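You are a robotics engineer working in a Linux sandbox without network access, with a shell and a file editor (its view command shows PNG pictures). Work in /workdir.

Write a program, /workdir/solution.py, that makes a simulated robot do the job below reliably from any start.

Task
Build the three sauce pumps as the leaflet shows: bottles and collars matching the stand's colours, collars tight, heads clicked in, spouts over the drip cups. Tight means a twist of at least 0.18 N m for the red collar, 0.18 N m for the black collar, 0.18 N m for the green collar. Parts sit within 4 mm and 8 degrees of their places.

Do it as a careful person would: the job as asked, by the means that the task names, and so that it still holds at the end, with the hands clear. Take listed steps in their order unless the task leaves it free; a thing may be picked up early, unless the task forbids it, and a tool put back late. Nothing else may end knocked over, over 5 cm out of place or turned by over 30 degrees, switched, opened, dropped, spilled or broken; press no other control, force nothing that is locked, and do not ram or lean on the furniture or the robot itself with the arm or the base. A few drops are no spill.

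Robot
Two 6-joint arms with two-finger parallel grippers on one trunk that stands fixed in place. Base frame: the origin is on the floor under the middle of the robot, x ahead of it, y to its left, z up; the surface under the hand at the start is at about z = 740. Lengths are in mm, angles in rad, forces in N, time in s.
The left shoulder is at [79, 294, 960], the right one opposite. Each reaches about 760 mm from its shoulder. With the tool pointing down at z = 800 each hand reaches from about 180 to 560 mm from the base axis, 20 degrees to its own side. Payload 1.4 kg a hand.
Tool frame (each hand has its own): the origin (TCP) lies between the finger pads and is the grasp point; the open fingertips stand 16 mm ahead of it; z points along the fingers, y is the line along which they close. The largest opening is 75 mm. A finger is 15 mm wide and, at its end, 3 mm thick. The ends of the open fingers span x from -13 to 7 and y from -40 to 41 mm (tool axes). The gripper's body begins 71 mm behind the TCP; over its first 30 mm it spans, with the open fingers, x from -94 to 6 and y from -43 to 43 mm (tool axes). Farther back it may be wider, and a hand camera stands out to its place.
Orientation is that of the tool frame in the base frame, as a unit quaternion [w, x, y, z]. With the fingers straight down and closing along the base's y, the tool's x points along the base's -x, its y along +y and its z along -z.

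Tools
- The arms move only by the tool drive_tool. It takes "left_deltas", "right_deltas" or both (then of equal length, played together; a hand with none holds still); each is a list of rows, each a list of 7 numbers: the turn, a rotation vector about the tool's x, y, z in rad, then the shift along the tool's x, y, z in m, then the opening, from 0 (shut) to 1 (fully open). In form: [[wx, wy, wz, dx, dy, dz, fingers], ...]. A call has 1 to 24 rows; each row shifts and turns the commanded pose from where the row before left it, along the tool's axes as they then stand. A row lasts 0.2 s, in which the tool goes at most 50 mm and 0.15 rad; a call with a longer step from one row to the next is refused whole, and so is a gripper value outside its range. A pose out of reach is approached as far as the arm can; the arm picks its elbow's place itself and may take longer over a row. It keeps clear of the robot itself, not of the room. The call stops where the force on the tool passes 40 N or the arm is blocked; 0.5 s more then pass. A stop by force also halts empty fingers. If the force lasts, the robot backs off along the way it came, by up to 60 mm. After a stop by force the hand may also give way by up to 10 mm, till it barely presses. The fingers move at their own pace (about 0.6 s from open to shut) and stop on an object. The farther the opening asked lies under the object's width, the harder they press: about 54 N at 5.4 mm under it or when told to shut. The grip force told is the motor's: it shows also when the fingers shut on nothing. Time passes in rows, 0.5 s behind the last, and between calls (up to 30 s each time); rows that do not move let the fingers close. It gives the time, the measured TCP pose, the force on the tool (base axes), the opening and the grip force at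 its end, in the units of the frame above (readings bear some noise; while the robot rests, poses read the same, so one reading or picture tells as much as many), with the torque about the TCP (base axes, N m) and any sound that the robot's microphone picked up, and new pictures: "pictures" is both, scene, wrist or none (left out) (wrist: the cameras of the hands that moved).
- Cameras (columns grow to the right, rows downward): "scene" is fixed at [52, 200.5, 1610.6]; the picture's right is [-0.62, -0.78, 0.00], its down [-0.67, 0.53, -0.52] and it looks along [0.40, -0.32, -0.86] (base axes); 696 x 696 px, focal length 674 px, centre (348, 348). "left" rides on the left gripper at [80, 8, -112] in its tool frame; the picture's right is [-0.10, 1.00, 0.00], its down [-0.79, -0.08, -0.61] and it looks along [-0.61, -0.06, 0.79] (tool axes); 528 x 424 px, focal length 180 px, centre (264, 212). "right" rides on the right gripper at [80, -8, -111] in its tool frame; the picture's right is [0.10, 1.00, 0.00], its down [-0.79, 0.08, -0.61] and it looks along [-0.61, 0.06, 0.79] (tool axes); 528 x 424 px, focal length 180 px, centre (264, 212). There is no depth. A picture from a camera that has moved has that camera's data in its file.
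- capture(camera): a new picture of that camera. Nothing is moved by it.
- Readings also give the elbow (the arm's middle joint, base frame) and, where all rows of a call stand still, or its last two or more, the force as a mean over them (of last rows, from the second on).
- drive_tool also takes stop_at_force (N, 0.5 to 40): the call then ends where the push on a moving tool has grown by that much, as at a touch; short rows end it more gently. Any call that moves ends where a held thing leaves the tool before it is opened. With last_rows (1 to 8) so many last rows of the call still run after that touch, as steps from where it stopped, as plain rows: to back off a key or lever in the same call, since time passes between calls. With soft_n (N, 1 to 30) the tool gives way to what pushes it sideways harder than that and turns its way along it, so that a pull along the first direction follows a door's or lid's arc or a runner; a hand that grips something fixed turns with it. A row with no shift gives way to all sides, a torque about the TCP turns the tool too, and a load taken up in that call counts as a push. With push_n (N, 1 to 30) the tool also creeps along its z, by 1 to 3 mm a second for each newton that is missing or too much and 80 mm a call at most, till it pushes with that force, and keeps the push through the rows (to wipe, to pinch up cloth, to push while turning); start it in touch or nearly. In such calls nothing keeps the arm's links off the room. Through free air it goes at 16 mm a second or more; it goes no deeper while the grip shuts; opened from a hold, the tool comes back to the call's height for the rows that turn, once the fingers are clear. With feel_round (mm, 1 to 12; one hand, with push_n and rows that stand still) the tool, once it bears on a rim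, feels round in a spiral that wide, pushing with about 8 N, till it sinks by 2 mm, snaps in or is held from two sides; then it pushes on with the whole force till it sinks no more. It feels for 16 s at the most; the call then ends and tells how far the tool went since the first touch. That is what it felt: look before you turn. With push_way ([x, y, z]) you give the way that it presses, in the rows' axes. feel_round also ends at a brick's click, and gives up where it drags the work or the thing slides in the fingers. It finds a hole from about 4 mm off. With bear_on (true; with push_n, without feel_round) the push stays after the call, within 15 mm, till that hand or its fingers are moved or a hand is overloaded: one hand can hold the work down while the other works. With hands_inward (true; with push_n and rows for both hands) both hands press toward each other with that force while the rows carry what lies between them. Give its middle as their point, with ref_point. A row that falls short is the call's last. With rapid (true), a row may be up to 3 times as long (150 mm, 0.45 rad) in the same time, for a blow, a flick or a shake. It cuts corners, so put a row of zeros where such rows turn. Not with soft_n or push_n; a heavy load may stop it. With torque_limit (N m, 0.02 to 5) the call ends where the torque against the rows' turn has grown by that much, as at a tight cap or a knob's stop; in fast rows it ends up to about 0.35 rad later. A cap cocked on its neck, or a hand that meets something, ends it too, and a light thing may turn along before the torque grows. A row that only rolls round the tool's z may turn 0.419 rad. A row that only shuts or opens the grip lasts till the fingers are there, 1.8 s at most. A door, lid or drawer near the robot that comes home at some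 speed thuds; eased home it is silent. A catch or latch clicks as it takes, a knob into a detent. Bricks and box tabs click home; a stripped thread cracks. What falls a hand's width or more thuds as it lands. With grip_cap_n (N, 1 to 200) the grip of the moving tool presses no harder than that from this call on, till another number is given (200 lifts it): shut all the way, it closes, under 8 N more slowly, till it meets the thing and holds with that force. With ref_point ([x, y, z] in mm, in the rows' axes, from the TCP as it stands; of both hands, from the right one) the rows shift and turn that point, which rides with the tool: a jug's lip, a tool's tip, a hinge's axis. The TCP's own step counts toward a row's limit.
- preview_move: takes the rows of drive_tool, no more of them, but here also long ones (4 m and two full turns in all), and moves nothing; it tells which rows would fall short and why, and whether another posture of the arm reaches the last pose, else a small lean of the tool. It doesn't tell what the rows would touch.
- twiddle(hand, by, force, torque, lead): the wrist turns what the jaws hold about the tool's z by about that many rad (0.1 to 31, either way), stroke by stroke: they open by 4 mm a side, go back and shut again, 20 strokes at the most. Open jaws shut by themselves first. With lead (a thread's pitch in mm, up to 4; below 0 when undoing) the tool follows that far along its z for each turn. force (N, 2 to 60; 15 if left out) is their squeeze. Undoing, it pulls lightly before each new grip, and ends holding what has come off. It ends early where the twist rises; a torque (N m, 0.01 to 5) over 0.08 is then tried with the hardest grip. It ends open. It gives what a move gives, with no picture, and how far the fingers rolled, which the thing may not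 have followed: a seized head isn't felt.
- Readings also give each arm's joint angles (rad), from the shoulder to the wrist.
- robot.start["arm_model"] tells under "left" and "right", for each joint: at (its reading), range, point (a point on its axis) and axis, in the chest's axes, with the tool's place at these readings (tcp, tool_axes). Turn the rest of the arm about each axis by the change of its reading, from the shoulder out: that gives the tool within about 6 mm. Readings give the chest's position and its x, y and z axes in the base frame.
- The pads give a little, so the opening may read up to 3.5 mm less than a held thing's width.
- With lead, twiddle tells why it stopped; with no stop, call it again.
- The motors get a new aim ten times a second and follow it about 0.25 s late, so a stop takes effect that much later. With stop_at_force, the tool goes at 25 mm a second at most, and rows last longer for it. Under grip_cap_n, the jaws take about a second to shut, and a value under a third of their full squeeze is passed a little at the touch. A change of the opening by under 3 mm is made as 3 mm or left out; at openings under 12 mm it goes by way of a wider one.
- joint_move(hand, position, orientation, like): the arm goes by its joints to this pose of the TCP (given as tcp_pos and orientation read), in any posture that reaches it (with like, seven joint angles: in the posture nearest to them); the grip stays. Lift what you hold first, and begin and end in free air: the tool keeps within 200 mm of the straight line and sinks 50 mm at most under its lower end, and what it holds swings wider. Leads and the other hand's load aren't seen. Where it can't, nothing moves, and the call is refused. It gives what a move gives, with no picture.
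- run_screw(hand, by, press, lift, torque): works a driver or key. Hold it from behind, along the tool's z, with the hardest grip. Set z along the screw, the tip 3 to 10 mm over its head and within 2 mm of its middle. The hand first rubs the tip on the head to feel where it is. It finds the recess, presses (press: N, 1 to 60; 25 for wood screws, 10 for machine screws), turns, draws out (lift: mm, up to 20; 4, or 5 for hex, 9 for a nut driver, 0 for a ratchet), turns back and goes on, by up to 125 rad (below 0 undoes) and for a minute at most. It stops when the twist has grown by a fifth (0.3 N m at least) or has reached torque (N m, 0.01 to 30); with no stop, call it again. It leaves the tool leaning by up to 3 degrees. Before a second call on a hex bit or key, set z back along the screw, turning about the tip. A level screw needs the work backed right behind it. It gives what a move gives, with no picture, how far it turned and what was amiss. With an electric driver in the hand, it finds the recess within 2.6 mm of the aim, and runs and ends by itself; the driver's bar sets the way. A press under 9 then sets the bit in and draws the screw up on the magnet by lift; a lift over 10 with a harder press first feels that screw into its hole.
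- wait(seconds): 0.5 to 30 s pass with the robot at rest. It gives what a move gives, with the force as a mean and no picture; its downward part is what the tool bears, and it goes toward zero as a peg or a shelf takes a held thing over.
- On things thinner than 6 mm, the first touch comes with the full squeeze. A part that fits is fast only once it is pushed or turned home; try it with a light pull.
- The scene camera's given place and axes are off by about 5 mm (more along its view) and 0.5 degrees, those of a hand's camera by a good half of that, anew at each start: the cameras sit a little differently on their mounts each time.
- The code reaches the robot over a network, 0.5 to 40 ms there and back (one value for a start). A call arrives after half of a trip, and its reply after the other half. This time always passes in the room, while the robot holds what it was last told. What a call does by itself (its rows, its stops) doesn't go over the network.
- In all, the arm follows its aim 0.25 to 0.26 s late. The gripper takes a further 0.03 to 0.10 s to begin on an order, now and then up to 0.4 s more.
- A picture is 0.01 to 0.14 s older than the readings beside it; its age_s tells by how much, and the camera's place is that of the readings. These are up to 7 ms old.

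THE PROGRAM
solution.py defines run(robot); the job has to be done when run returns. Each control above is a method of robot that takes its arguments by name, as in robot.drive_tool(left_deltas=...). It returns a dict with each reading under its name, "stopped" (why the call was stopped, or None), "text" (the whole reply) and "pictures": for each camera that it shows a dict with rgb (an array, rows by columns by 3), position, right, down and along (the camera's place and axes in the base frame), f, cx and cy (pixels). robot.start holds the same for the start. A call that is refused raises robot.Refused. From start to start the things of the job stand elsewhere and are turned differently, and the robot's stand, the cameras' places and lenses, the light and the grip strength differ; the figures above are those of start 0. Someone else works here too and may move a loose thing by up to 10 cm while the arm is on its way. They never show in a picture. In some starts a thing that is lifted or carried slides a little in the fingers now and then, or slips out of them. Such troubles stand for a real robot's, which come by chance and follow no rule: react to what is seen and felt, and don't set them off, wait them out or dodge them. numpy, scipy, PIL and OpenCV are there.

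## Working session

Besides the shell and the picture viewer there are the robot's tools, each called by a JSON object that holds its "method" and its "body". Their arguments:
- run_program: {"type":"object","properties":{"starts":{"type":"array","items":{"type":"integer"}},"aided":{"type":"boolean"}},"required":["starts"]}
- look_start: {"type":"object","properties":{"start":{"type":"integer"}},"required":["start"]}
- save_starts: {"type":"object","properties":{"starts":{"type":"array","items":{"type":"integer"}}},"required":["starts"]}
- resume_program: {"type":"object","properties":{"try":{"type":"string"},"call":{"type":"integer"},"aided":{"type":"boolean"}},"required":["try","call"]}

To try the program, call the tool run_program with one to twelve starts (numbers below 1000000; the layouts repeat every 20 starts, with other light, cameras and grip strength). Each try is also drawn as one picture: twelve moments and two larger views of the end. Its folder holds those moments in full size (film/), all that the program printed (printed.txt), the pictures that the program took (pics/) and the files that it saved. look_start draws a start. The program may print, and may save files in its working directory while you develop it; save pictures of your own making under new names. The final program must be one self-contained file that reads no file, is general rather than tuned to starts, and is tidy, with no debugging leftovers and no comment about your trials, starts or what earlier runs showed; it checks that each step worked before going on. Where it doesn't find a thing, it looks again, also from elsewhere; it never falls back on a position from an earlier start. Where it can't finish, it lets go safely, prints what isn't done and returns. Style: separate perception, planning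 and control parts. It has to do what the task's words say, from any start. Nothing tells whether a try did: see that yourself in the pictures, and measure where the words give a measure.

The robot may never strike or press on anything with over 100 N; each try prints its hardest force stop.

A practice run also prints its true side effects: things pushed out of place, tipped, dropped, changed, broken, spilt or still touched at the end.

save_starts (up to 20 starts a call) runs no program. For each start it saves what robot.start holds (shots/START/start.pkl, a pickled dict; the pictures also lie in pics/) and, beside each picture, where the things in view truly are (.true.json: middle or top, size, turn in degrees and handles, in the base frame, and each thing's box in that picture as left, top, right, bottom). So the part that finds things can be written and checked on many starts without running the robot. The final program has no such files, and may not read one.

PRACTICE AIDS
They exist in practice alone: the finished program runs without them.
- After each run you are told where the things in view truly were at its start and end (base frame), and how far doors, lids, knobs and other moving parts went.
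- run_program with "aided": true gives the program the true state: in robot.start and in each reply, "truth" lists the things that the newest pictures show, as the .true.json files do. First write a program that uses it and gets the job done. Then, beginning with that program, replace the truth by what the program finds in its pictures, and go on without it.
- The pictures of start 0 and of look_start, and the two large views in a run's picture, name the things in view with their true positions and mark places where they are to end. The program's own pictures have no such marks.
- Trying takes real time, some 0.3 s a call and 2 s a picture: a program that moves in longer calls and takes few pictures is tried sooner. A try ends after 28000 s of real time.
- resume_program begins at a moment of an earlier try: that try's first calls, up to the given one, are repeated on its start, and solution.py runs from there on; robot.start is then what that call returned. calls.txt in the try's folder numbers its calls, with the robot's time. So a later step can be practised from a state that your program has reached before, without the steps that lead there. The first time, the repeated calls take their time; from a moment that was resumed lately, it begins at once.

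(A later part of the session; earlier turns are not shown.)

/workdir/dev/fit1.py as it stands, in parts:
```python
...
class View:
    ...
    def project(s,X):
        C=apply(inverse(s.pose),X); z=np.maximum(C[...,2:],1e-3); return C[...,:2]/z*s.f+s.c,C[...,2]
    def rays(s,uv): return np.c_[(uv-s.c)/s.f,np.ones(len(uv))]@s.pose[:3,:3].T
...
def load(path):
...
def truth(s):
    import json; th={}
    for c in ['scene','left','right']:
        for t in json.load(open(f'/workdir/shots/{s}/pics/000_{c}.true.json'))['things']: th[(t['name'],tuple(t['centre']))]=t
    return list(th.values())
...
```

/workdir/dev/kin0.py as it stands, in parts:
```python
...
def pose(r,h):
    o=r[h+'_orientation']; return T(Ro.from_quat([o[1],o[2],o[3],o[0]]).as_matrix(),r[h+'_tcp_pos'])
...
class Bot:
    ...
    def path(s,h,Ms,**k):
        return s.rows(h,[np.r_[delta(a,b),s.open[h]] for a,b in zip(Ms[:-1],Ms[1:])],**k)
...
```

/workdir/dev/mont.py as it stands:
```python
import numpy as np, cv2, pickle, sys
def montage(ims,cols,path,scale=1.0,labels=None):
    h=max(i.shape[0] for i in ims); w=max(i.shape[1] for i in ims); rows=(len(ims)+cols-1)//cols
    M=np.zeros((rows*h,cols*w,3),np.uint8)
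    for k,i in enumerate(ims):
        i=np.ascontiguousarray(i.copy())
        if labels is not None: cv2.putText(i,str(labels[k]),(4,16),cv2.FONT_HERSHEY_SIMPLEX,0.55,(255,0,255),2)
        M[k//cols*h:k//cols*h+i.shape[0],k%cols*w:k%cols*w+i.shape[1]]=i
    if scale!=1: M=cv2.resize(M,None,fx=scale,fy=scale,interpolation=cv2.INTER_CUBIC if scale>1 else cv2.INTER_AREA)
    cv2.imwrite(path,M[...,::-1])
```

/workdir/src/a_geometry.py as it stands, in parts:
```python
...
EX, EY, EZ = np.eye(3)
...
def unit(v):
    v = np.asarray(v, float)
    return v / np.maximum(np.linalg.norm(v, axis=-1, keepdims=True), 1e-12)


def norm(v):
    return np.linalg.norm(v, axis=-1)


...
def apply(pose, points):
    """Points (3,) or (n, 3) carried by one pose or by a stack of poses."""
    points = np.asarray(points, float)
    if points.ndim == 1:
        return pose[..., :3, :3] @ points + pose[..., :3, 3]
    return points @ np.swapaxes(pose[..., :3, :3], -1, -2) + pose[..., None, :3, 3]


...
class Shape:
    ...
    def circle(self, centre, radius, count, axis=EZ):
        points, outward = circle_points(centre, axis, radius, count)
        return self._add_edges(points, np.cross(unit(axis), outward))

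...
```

```bash
cd /workdir; for s in 0 20 40; do cat runs/005_start$s/out.txt; done; cat > /tmp/m.py <<'E'
import sys; sys.path.insert(0,'/workdir/dev')
from fit1 import *
V=load('runs/005_start0/log.pkl')
g,wp,sp=pickle.load(open('dev/g4.pkl','rb'))
ims=[]
for k,v in enumerate([v for v in V if v.cam=='scene']):
    if k//2 not in(0,2,4): continue
    v.pose=sp[0].copy()
    P=kin0.pose(v.rec['read'],'left'); c=apply(P,np.array([-20,0,-50.])); w=unit(c-v.pose[:3,3])
    z=P[:3,2]; r=unit(np.cross(w,z)); print(k,r@P[:3,:3],norm(c-v.pose[:3,3]))
    a,bb=np.meshgrid(np.arange(-110,110,1/3),np.arange(-130,90,1/3))
    uv=v.project(c+a[...,None]*r+bb[...,None]*z)[0].astype(np.float32)
    im=cv2.remap((255*(v.rgb/255.)**0.55).astype(np.uint8),uv[...,0],uv[...,1],cv2.INTER_CUBIC)
    o=np.array([(P[:3,3]-c)@r+110,(P[:3,3]-c)@z+130])*3
    for i in range(-20,20):
        for j in range(-20,20): cv2.circle(im,(int(o[0]+i*30),int(o[1]+j*30)),2 if i%5==0 and j%5==0 else 1,(255,0,0) if i*j==0 else (0,255,255),-1)
    ims.append(im)
montage(ims[::2]+ims[1::2],3,'pics/m.png')
E
python /tmp/m.py
```

```text
1798387766.8401833
1798387807.7178504
1798387766.9243014
1798387807.193238
1798387766.169015
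1798387806.3774948
0 [1.   0.03 0.  ] 450.00958158727207
1 [1.   0.04 0.  ] 449.41532304272147
4 [-0.01 -1.    0.  ] 431.2820914829547
5 [-0.01 -1.    0.  ] 431.4070696574283
8 [-1.    0.05 -0.  ] 450.7585560128549
9 [-1.    0.05 -0.  ] 450.79421877281266
```

View /workdir/pics/m.png

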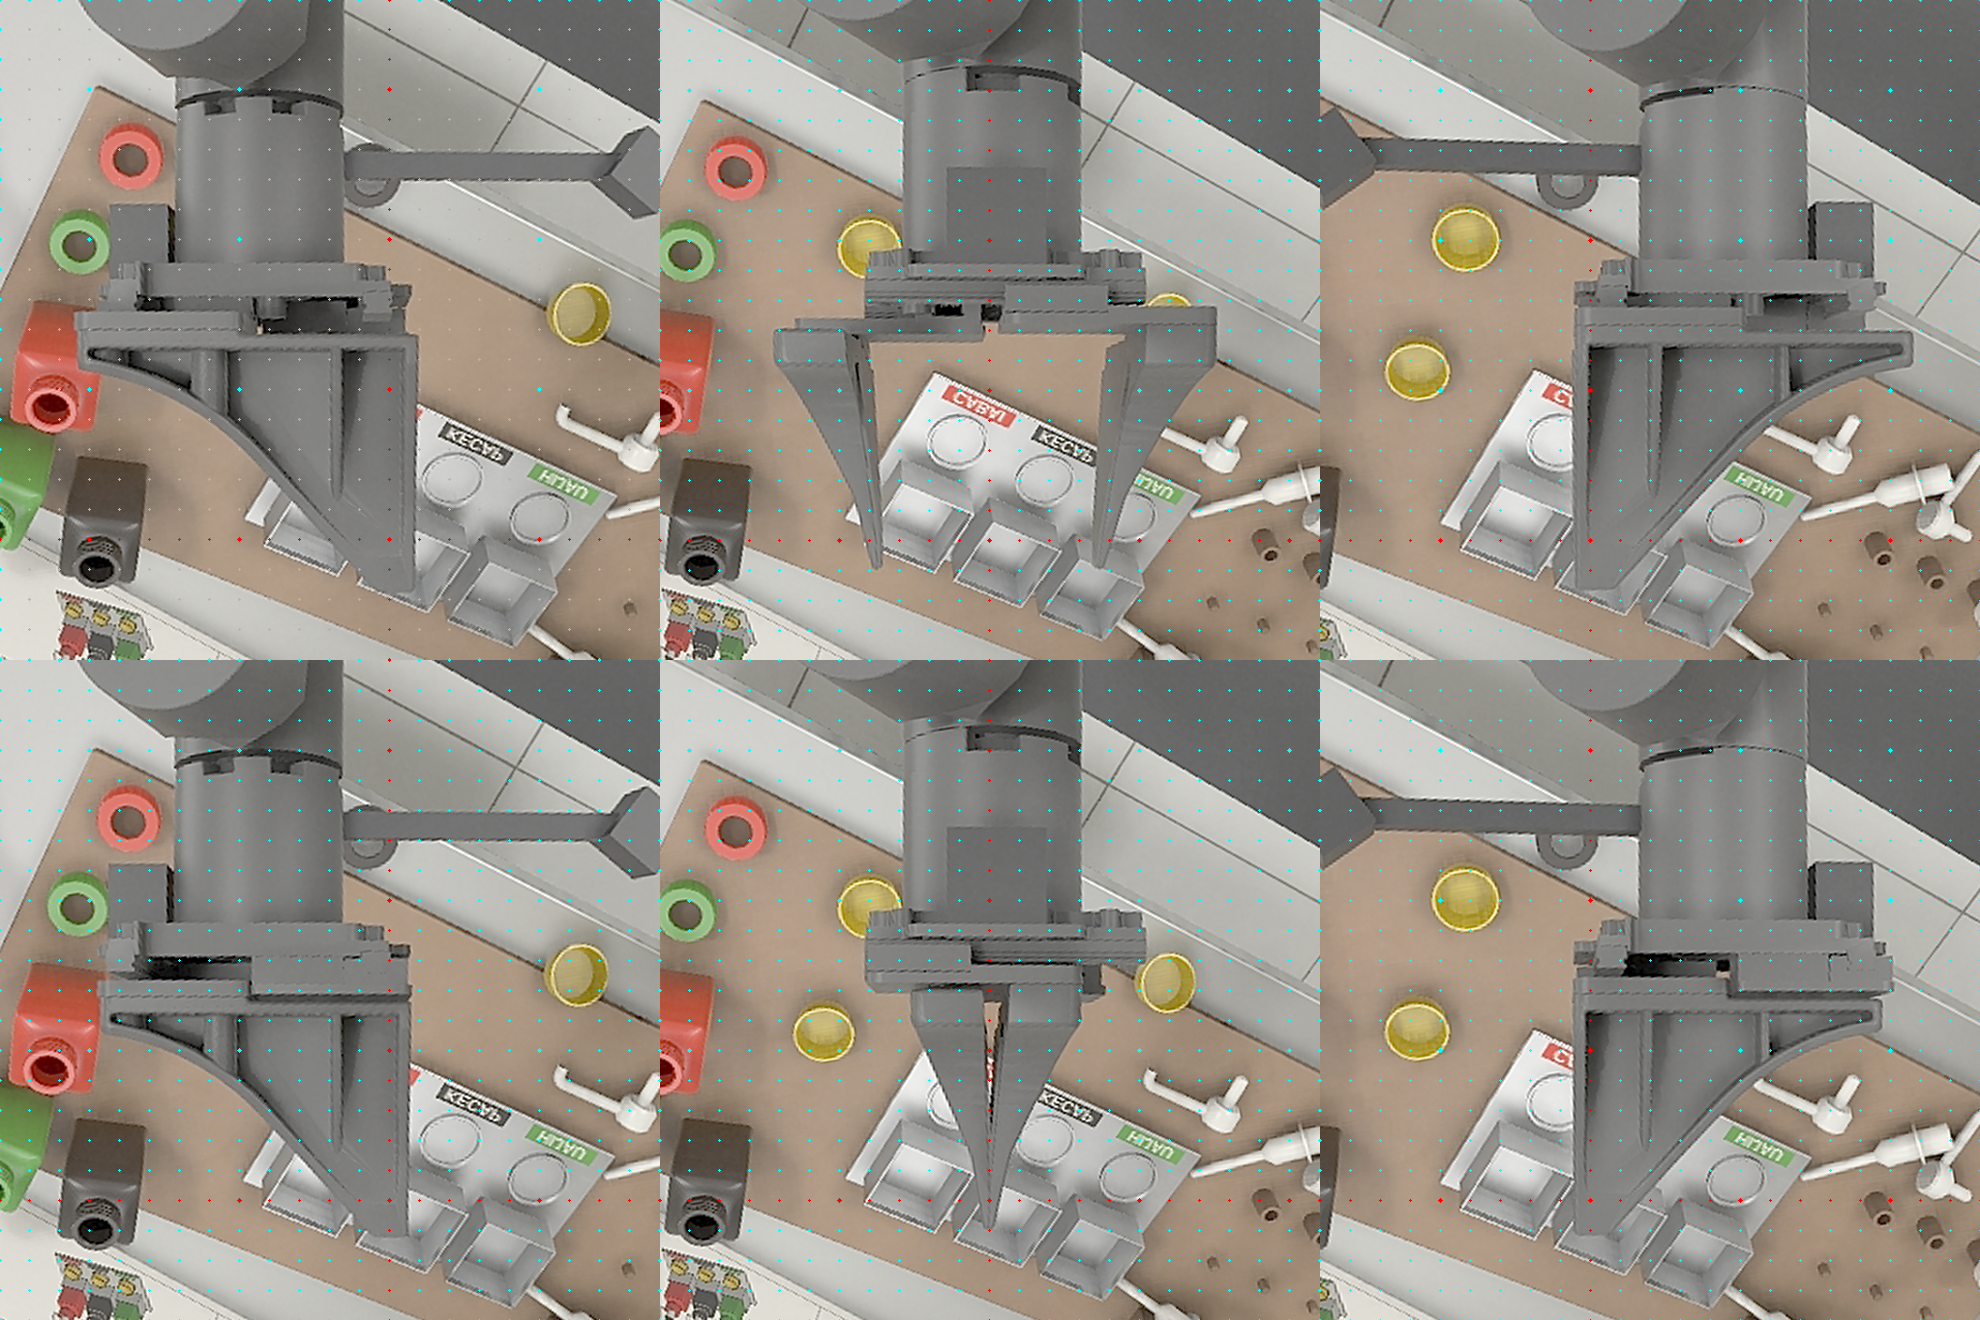

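```bash
cd /workdir
cat > /tmp/m.py <<'E'
import sys; sys.path.insert(0,'/workdir/dev')
from fit1 import *
V=load('runs/005_start0/log.pkl')
ims=[]
for k in(0,2,4,6,8,10):
    v=V[k]; print(v.cam,v.rec['read'][v.cam+'_opening'])
    ims.append((255*(v.rgb[170:,110:420]/255.)**0.55).astype(np.uint8))
montage(ims,3,'pics/m.png',2.1)
E
python /tmp/m.py
```

```text
left 75.0
left 38.1
left 0.0
right 75.0
right 38.1
right 0.0
```

View /workdir/pics/m.png

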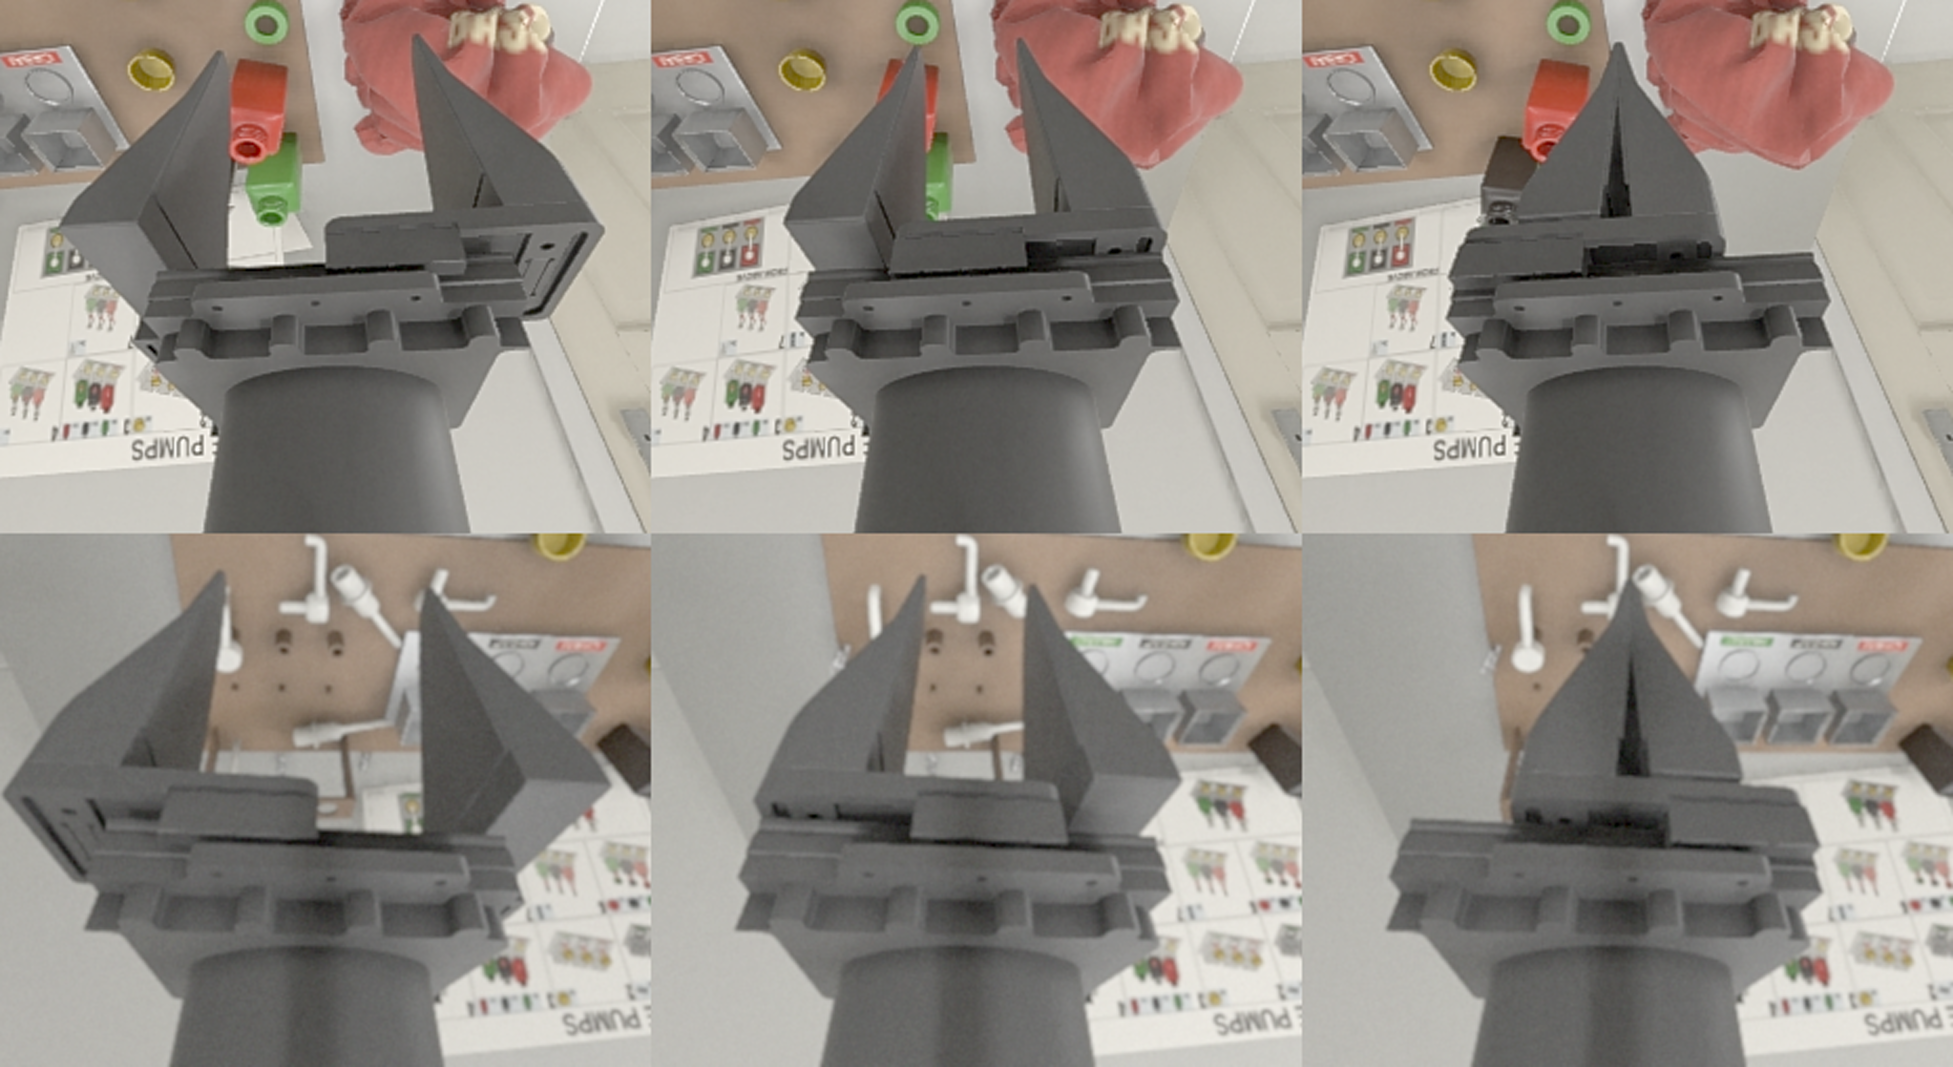

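```bash
cd /workdir; cat > /tmp/m.py <<'E'
import sys; sys.path.insert(0,'/workdir/dev')
from fit1 import *
g,wp,sp=pickle.load(open('dev/g4.pkl','rb')); offs=pickle.load(open('dev/g3.pkl','rb'))[1]
print(g)
v=View(pickle.load(open('shots/0/start.pkl','rb'))['pictures']['scene']); v.pose=sp[0]
def hit(uv,z):
    r=v.rays(np.array([uv],float))[0]; e=v.pose[:3,3]; return e+r*(z-e[2])/r[2]
# bottom right corner, top corners
from scipy.optimize import least_squares
def card(x):
    c=np.array([x[0],x[1],742]); u=np.array([-np.sin(x[2]),np.cos(x[2]),0]); n=np.array([np.cos(x[2]),np.sin(x[2]),0]); up=n*np.sin(x[3])+EZ*np.cos(x[3])
    return np.array([c-u*x[4],c-u*x[4]+up*x[5],c+u*x[4]+up*x[5],c+u*x[4]])
obs=np.array([(342,187),(268,9),(28,153)])
def res(x):
    C=card(x); uv=v.project(C)[0]; e=unit(uv[3]-uv[0]); e2=unit(uv[3]-uv[2])
    return np.r_[(uv[:3]-obs).ravel(),np.cross(e,np.array([243,256])-uv[0]),np.cross(e2,np.array([90,255])-uv[2])]
r=least_squares(res,[714,-120,0.14,0.3,200,280]); print(r.x,r.fun,card(r.x)); C=card(r.x)
ims=[]
for s in range(20):
    st=pickle.load(open(f'shots/{s}/start.pkl','rb')); v=View(st['pictures']['scene']); v.pose=sp[s]
    uv=v.project(C+np.r_[offs[s][:2],0])[0]; im=v.rgb.copy(); cv2.polylines(im,[uv.round().astype(np.int32)],True,(255,0,255),2); ims.append(im)
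montage(ims,5,'pics/m.png',0.55,list(range(20)))
E
python /tmp/m.py
```

```text
{'bx': 159.18, 'by': 359.19, 'bt': 7.14, 'bz': -1, 'sy': 0.06, 'px0': -55.2, 'px1': 94.65, 'py': 124.61, 'pt': 7.58, 'pitch': 80, 'kx': 55.38, 'kw': 31.81, 'kh': 43.84, 'rx': -10.95, 'rr': 21.96, 'rh': 10.51, 'lx0': -51.67, 'lx1': -37.72, 'lw': 29.66, 'hy': -254.98, 'hp': 54.98, 'gx': 35.44, 'gr': 4.31, 'gh': 12.35, 'cx': -39.58, 'cr': 9.2, 'ci': 5.01, 'ch': 25.23, 'ax': 125.15, 'aw': 19.76, 'al': 84.29, 'ah': 99.49, 'at': 3, 'ar': 10.91, 'aleg': 4, 'ahx': 124.49}
[ 713.15 -104.61    0.14    0.49  211.56  300.78] [-2.12 -1.45  1.62  1.36 -3.51  0.49  2.06  3.63] [[ 742.   -314.19  742.  ]
 [ 883.17 -294.76 1006.88]
 [ 825.47  124.4  1006.88]
 [ 684.3   104.97  742.  ]]/tmp/m.py:16: DeprecationWarning: Arrays of 2-dimensional vectors are deprecated. Use arrays of 3-dimensional vectors instead. (deprecated in NumPy 2.0)
  return np.r_[(uv[:3]-obs).ravel(),np.cross(e,np.array([243,256])-uv[0]),np.cross(e2,np.array([90,255])-uv[2])]
```

View /workdir/pics/m.png

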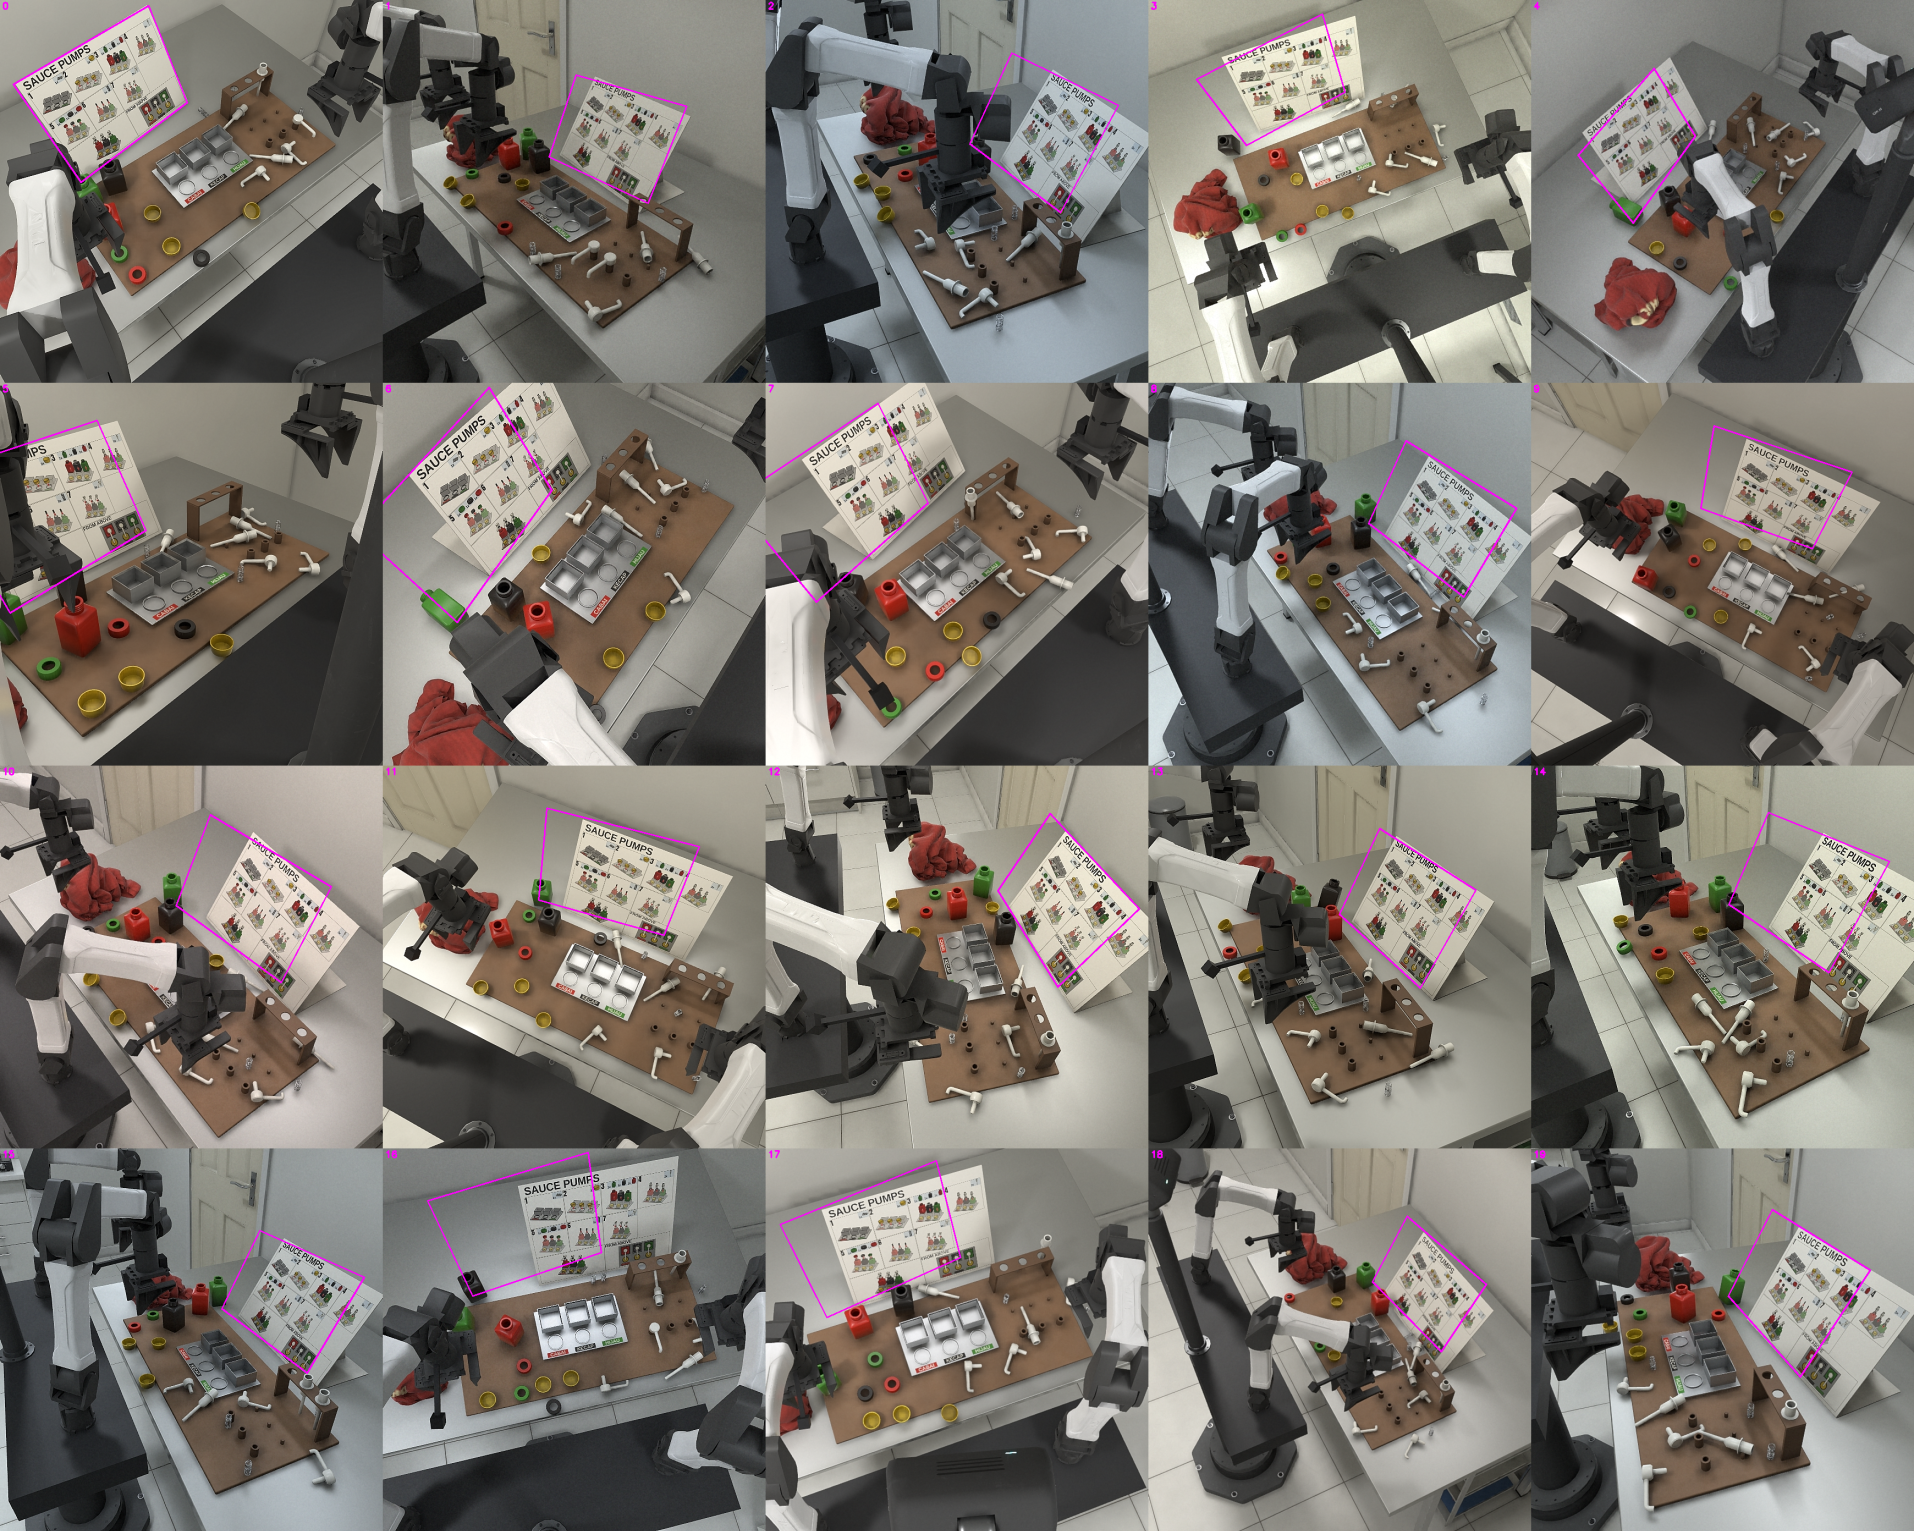

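```bash
cd /workdir; cat > /tmp/m.py <<'E'
import sys; sys.path.insert(0,'/workdir/dev')
from fit1 import *
offs=pickle.load(open('dev/g3.pkl','rb'))[1]
for s in range(20):
    T=truth(s); o=[]
    for t in T:
        c=np.array(t['centre']); d=min(norm(c[:2]-(60,300)),norm(c[:2]-(60,-300)))
        if d>600: o.append(f"{t['name']} d={d:.0f} fx=({c[0]-490-offs[s][0]:.0f},{c[1]+190-offs[s][1]:.0f},{c[2]-750:.0f}) t{t['tilt']}")
    print(s,len(T),offs[s],'; '.join(o))
print(sorted(set(t['name'] for s in range(20) for t in truth(s))))
E
python /tmp/m.py
```

```text
0 16 (0, 0) spring d=630 fx=(183,-254,8) t0; black bottle d=608 fx=(118,226,52) t0; spring d=612 fx=(182,-134,-3) t90
1 16 (0, -50) black bottle d=614 fx=(110,232,52) t0; green bottle d=602 fx=(134,329,52) t0; pump tube d=652 fx=(152,-353,12) t99
2 16 (-50, 50) 
3 16 (50, 150) black bottle d=682 fx=(202,346,42) t0; pump tube d=685 fx=(186,-100,1) t83; spring d=658 fx=(178,-246,8) t0; pump tube d=642 fx=(160,-309,8) t78
4 16 (-50, 50) green bottle d=633 fx=(233,282,17) t90
5 16 (-50, -50) 
6 16 (0, 50) drip cup d=613 fx=(144,55,10) t0; black bottle d=600 fx=(120,200,52) t0; spring d=632 fx=(191,-278,8) t0; green bottle d=678 fx=(233,296,17) t90
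7 16 (-50, 0) 
8 16 (0, -50) pump tube d=604 fx=(164,-167,5) t89; spring d=608 fx=(178,-74,3) t70; black bottle d=610 fx=(111,222,52) t0; pump tube d=606 fx=(174,-7,2) t82; green bottle d=662 fx=(193,317,42) t0; pump tube d=609 fx=(125,-310,66) t0; spring d=602 fx=(61,-409,8) t0
9 16 (-50, 100) 
10 16 (-50, -50) green bottle d=619 fx=(198,319,42) t0; pump tube d=607 fx=(159,-339,8) t78
11 16 (-50, 100) 
12 16 (0, 50) drip cup d=625 fx=(145,196,10) t0; black bottle d=620 fx=(145,72,52) t0
13 16 (0, 0) red bottle d=619 fx=(117,180,52) t0; black bottle d=629 fx=(177,327,49) t17; pump tube d=622 fx=(140,-359,10) t90
14 16 (0, 0) black bottle d=628 fx=(133,169,52) t0; spring d=622 fx=(171,-269,8) t0; green bottle d=620 fx=(152,277,52) t0
15 16 (-50, 50) 
16 16 (-50, 0) black bottle d=618 fx=(202,282,42) t0
17 16 (-50, 50) 
18 16 (0, 0) red bottle d=623 fx=(141,140,52) t0; spring d=615 fx=(178,-18,2) t70; green bottle d=622 fx=(159,290,52) t0
19 16 (0, -50) green bottle d=685 fx=(197,263,46) t13; pump tube d=609 fx=(125,-310,66) t0; red collar d=603 fx=(126,174,8) t0
['black bottle', 'black collar', 'drip cup', 'green bottle', 'green collar', 'pump head', 'pump tube', 'red bottle', 'red collar', 'spring']
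```

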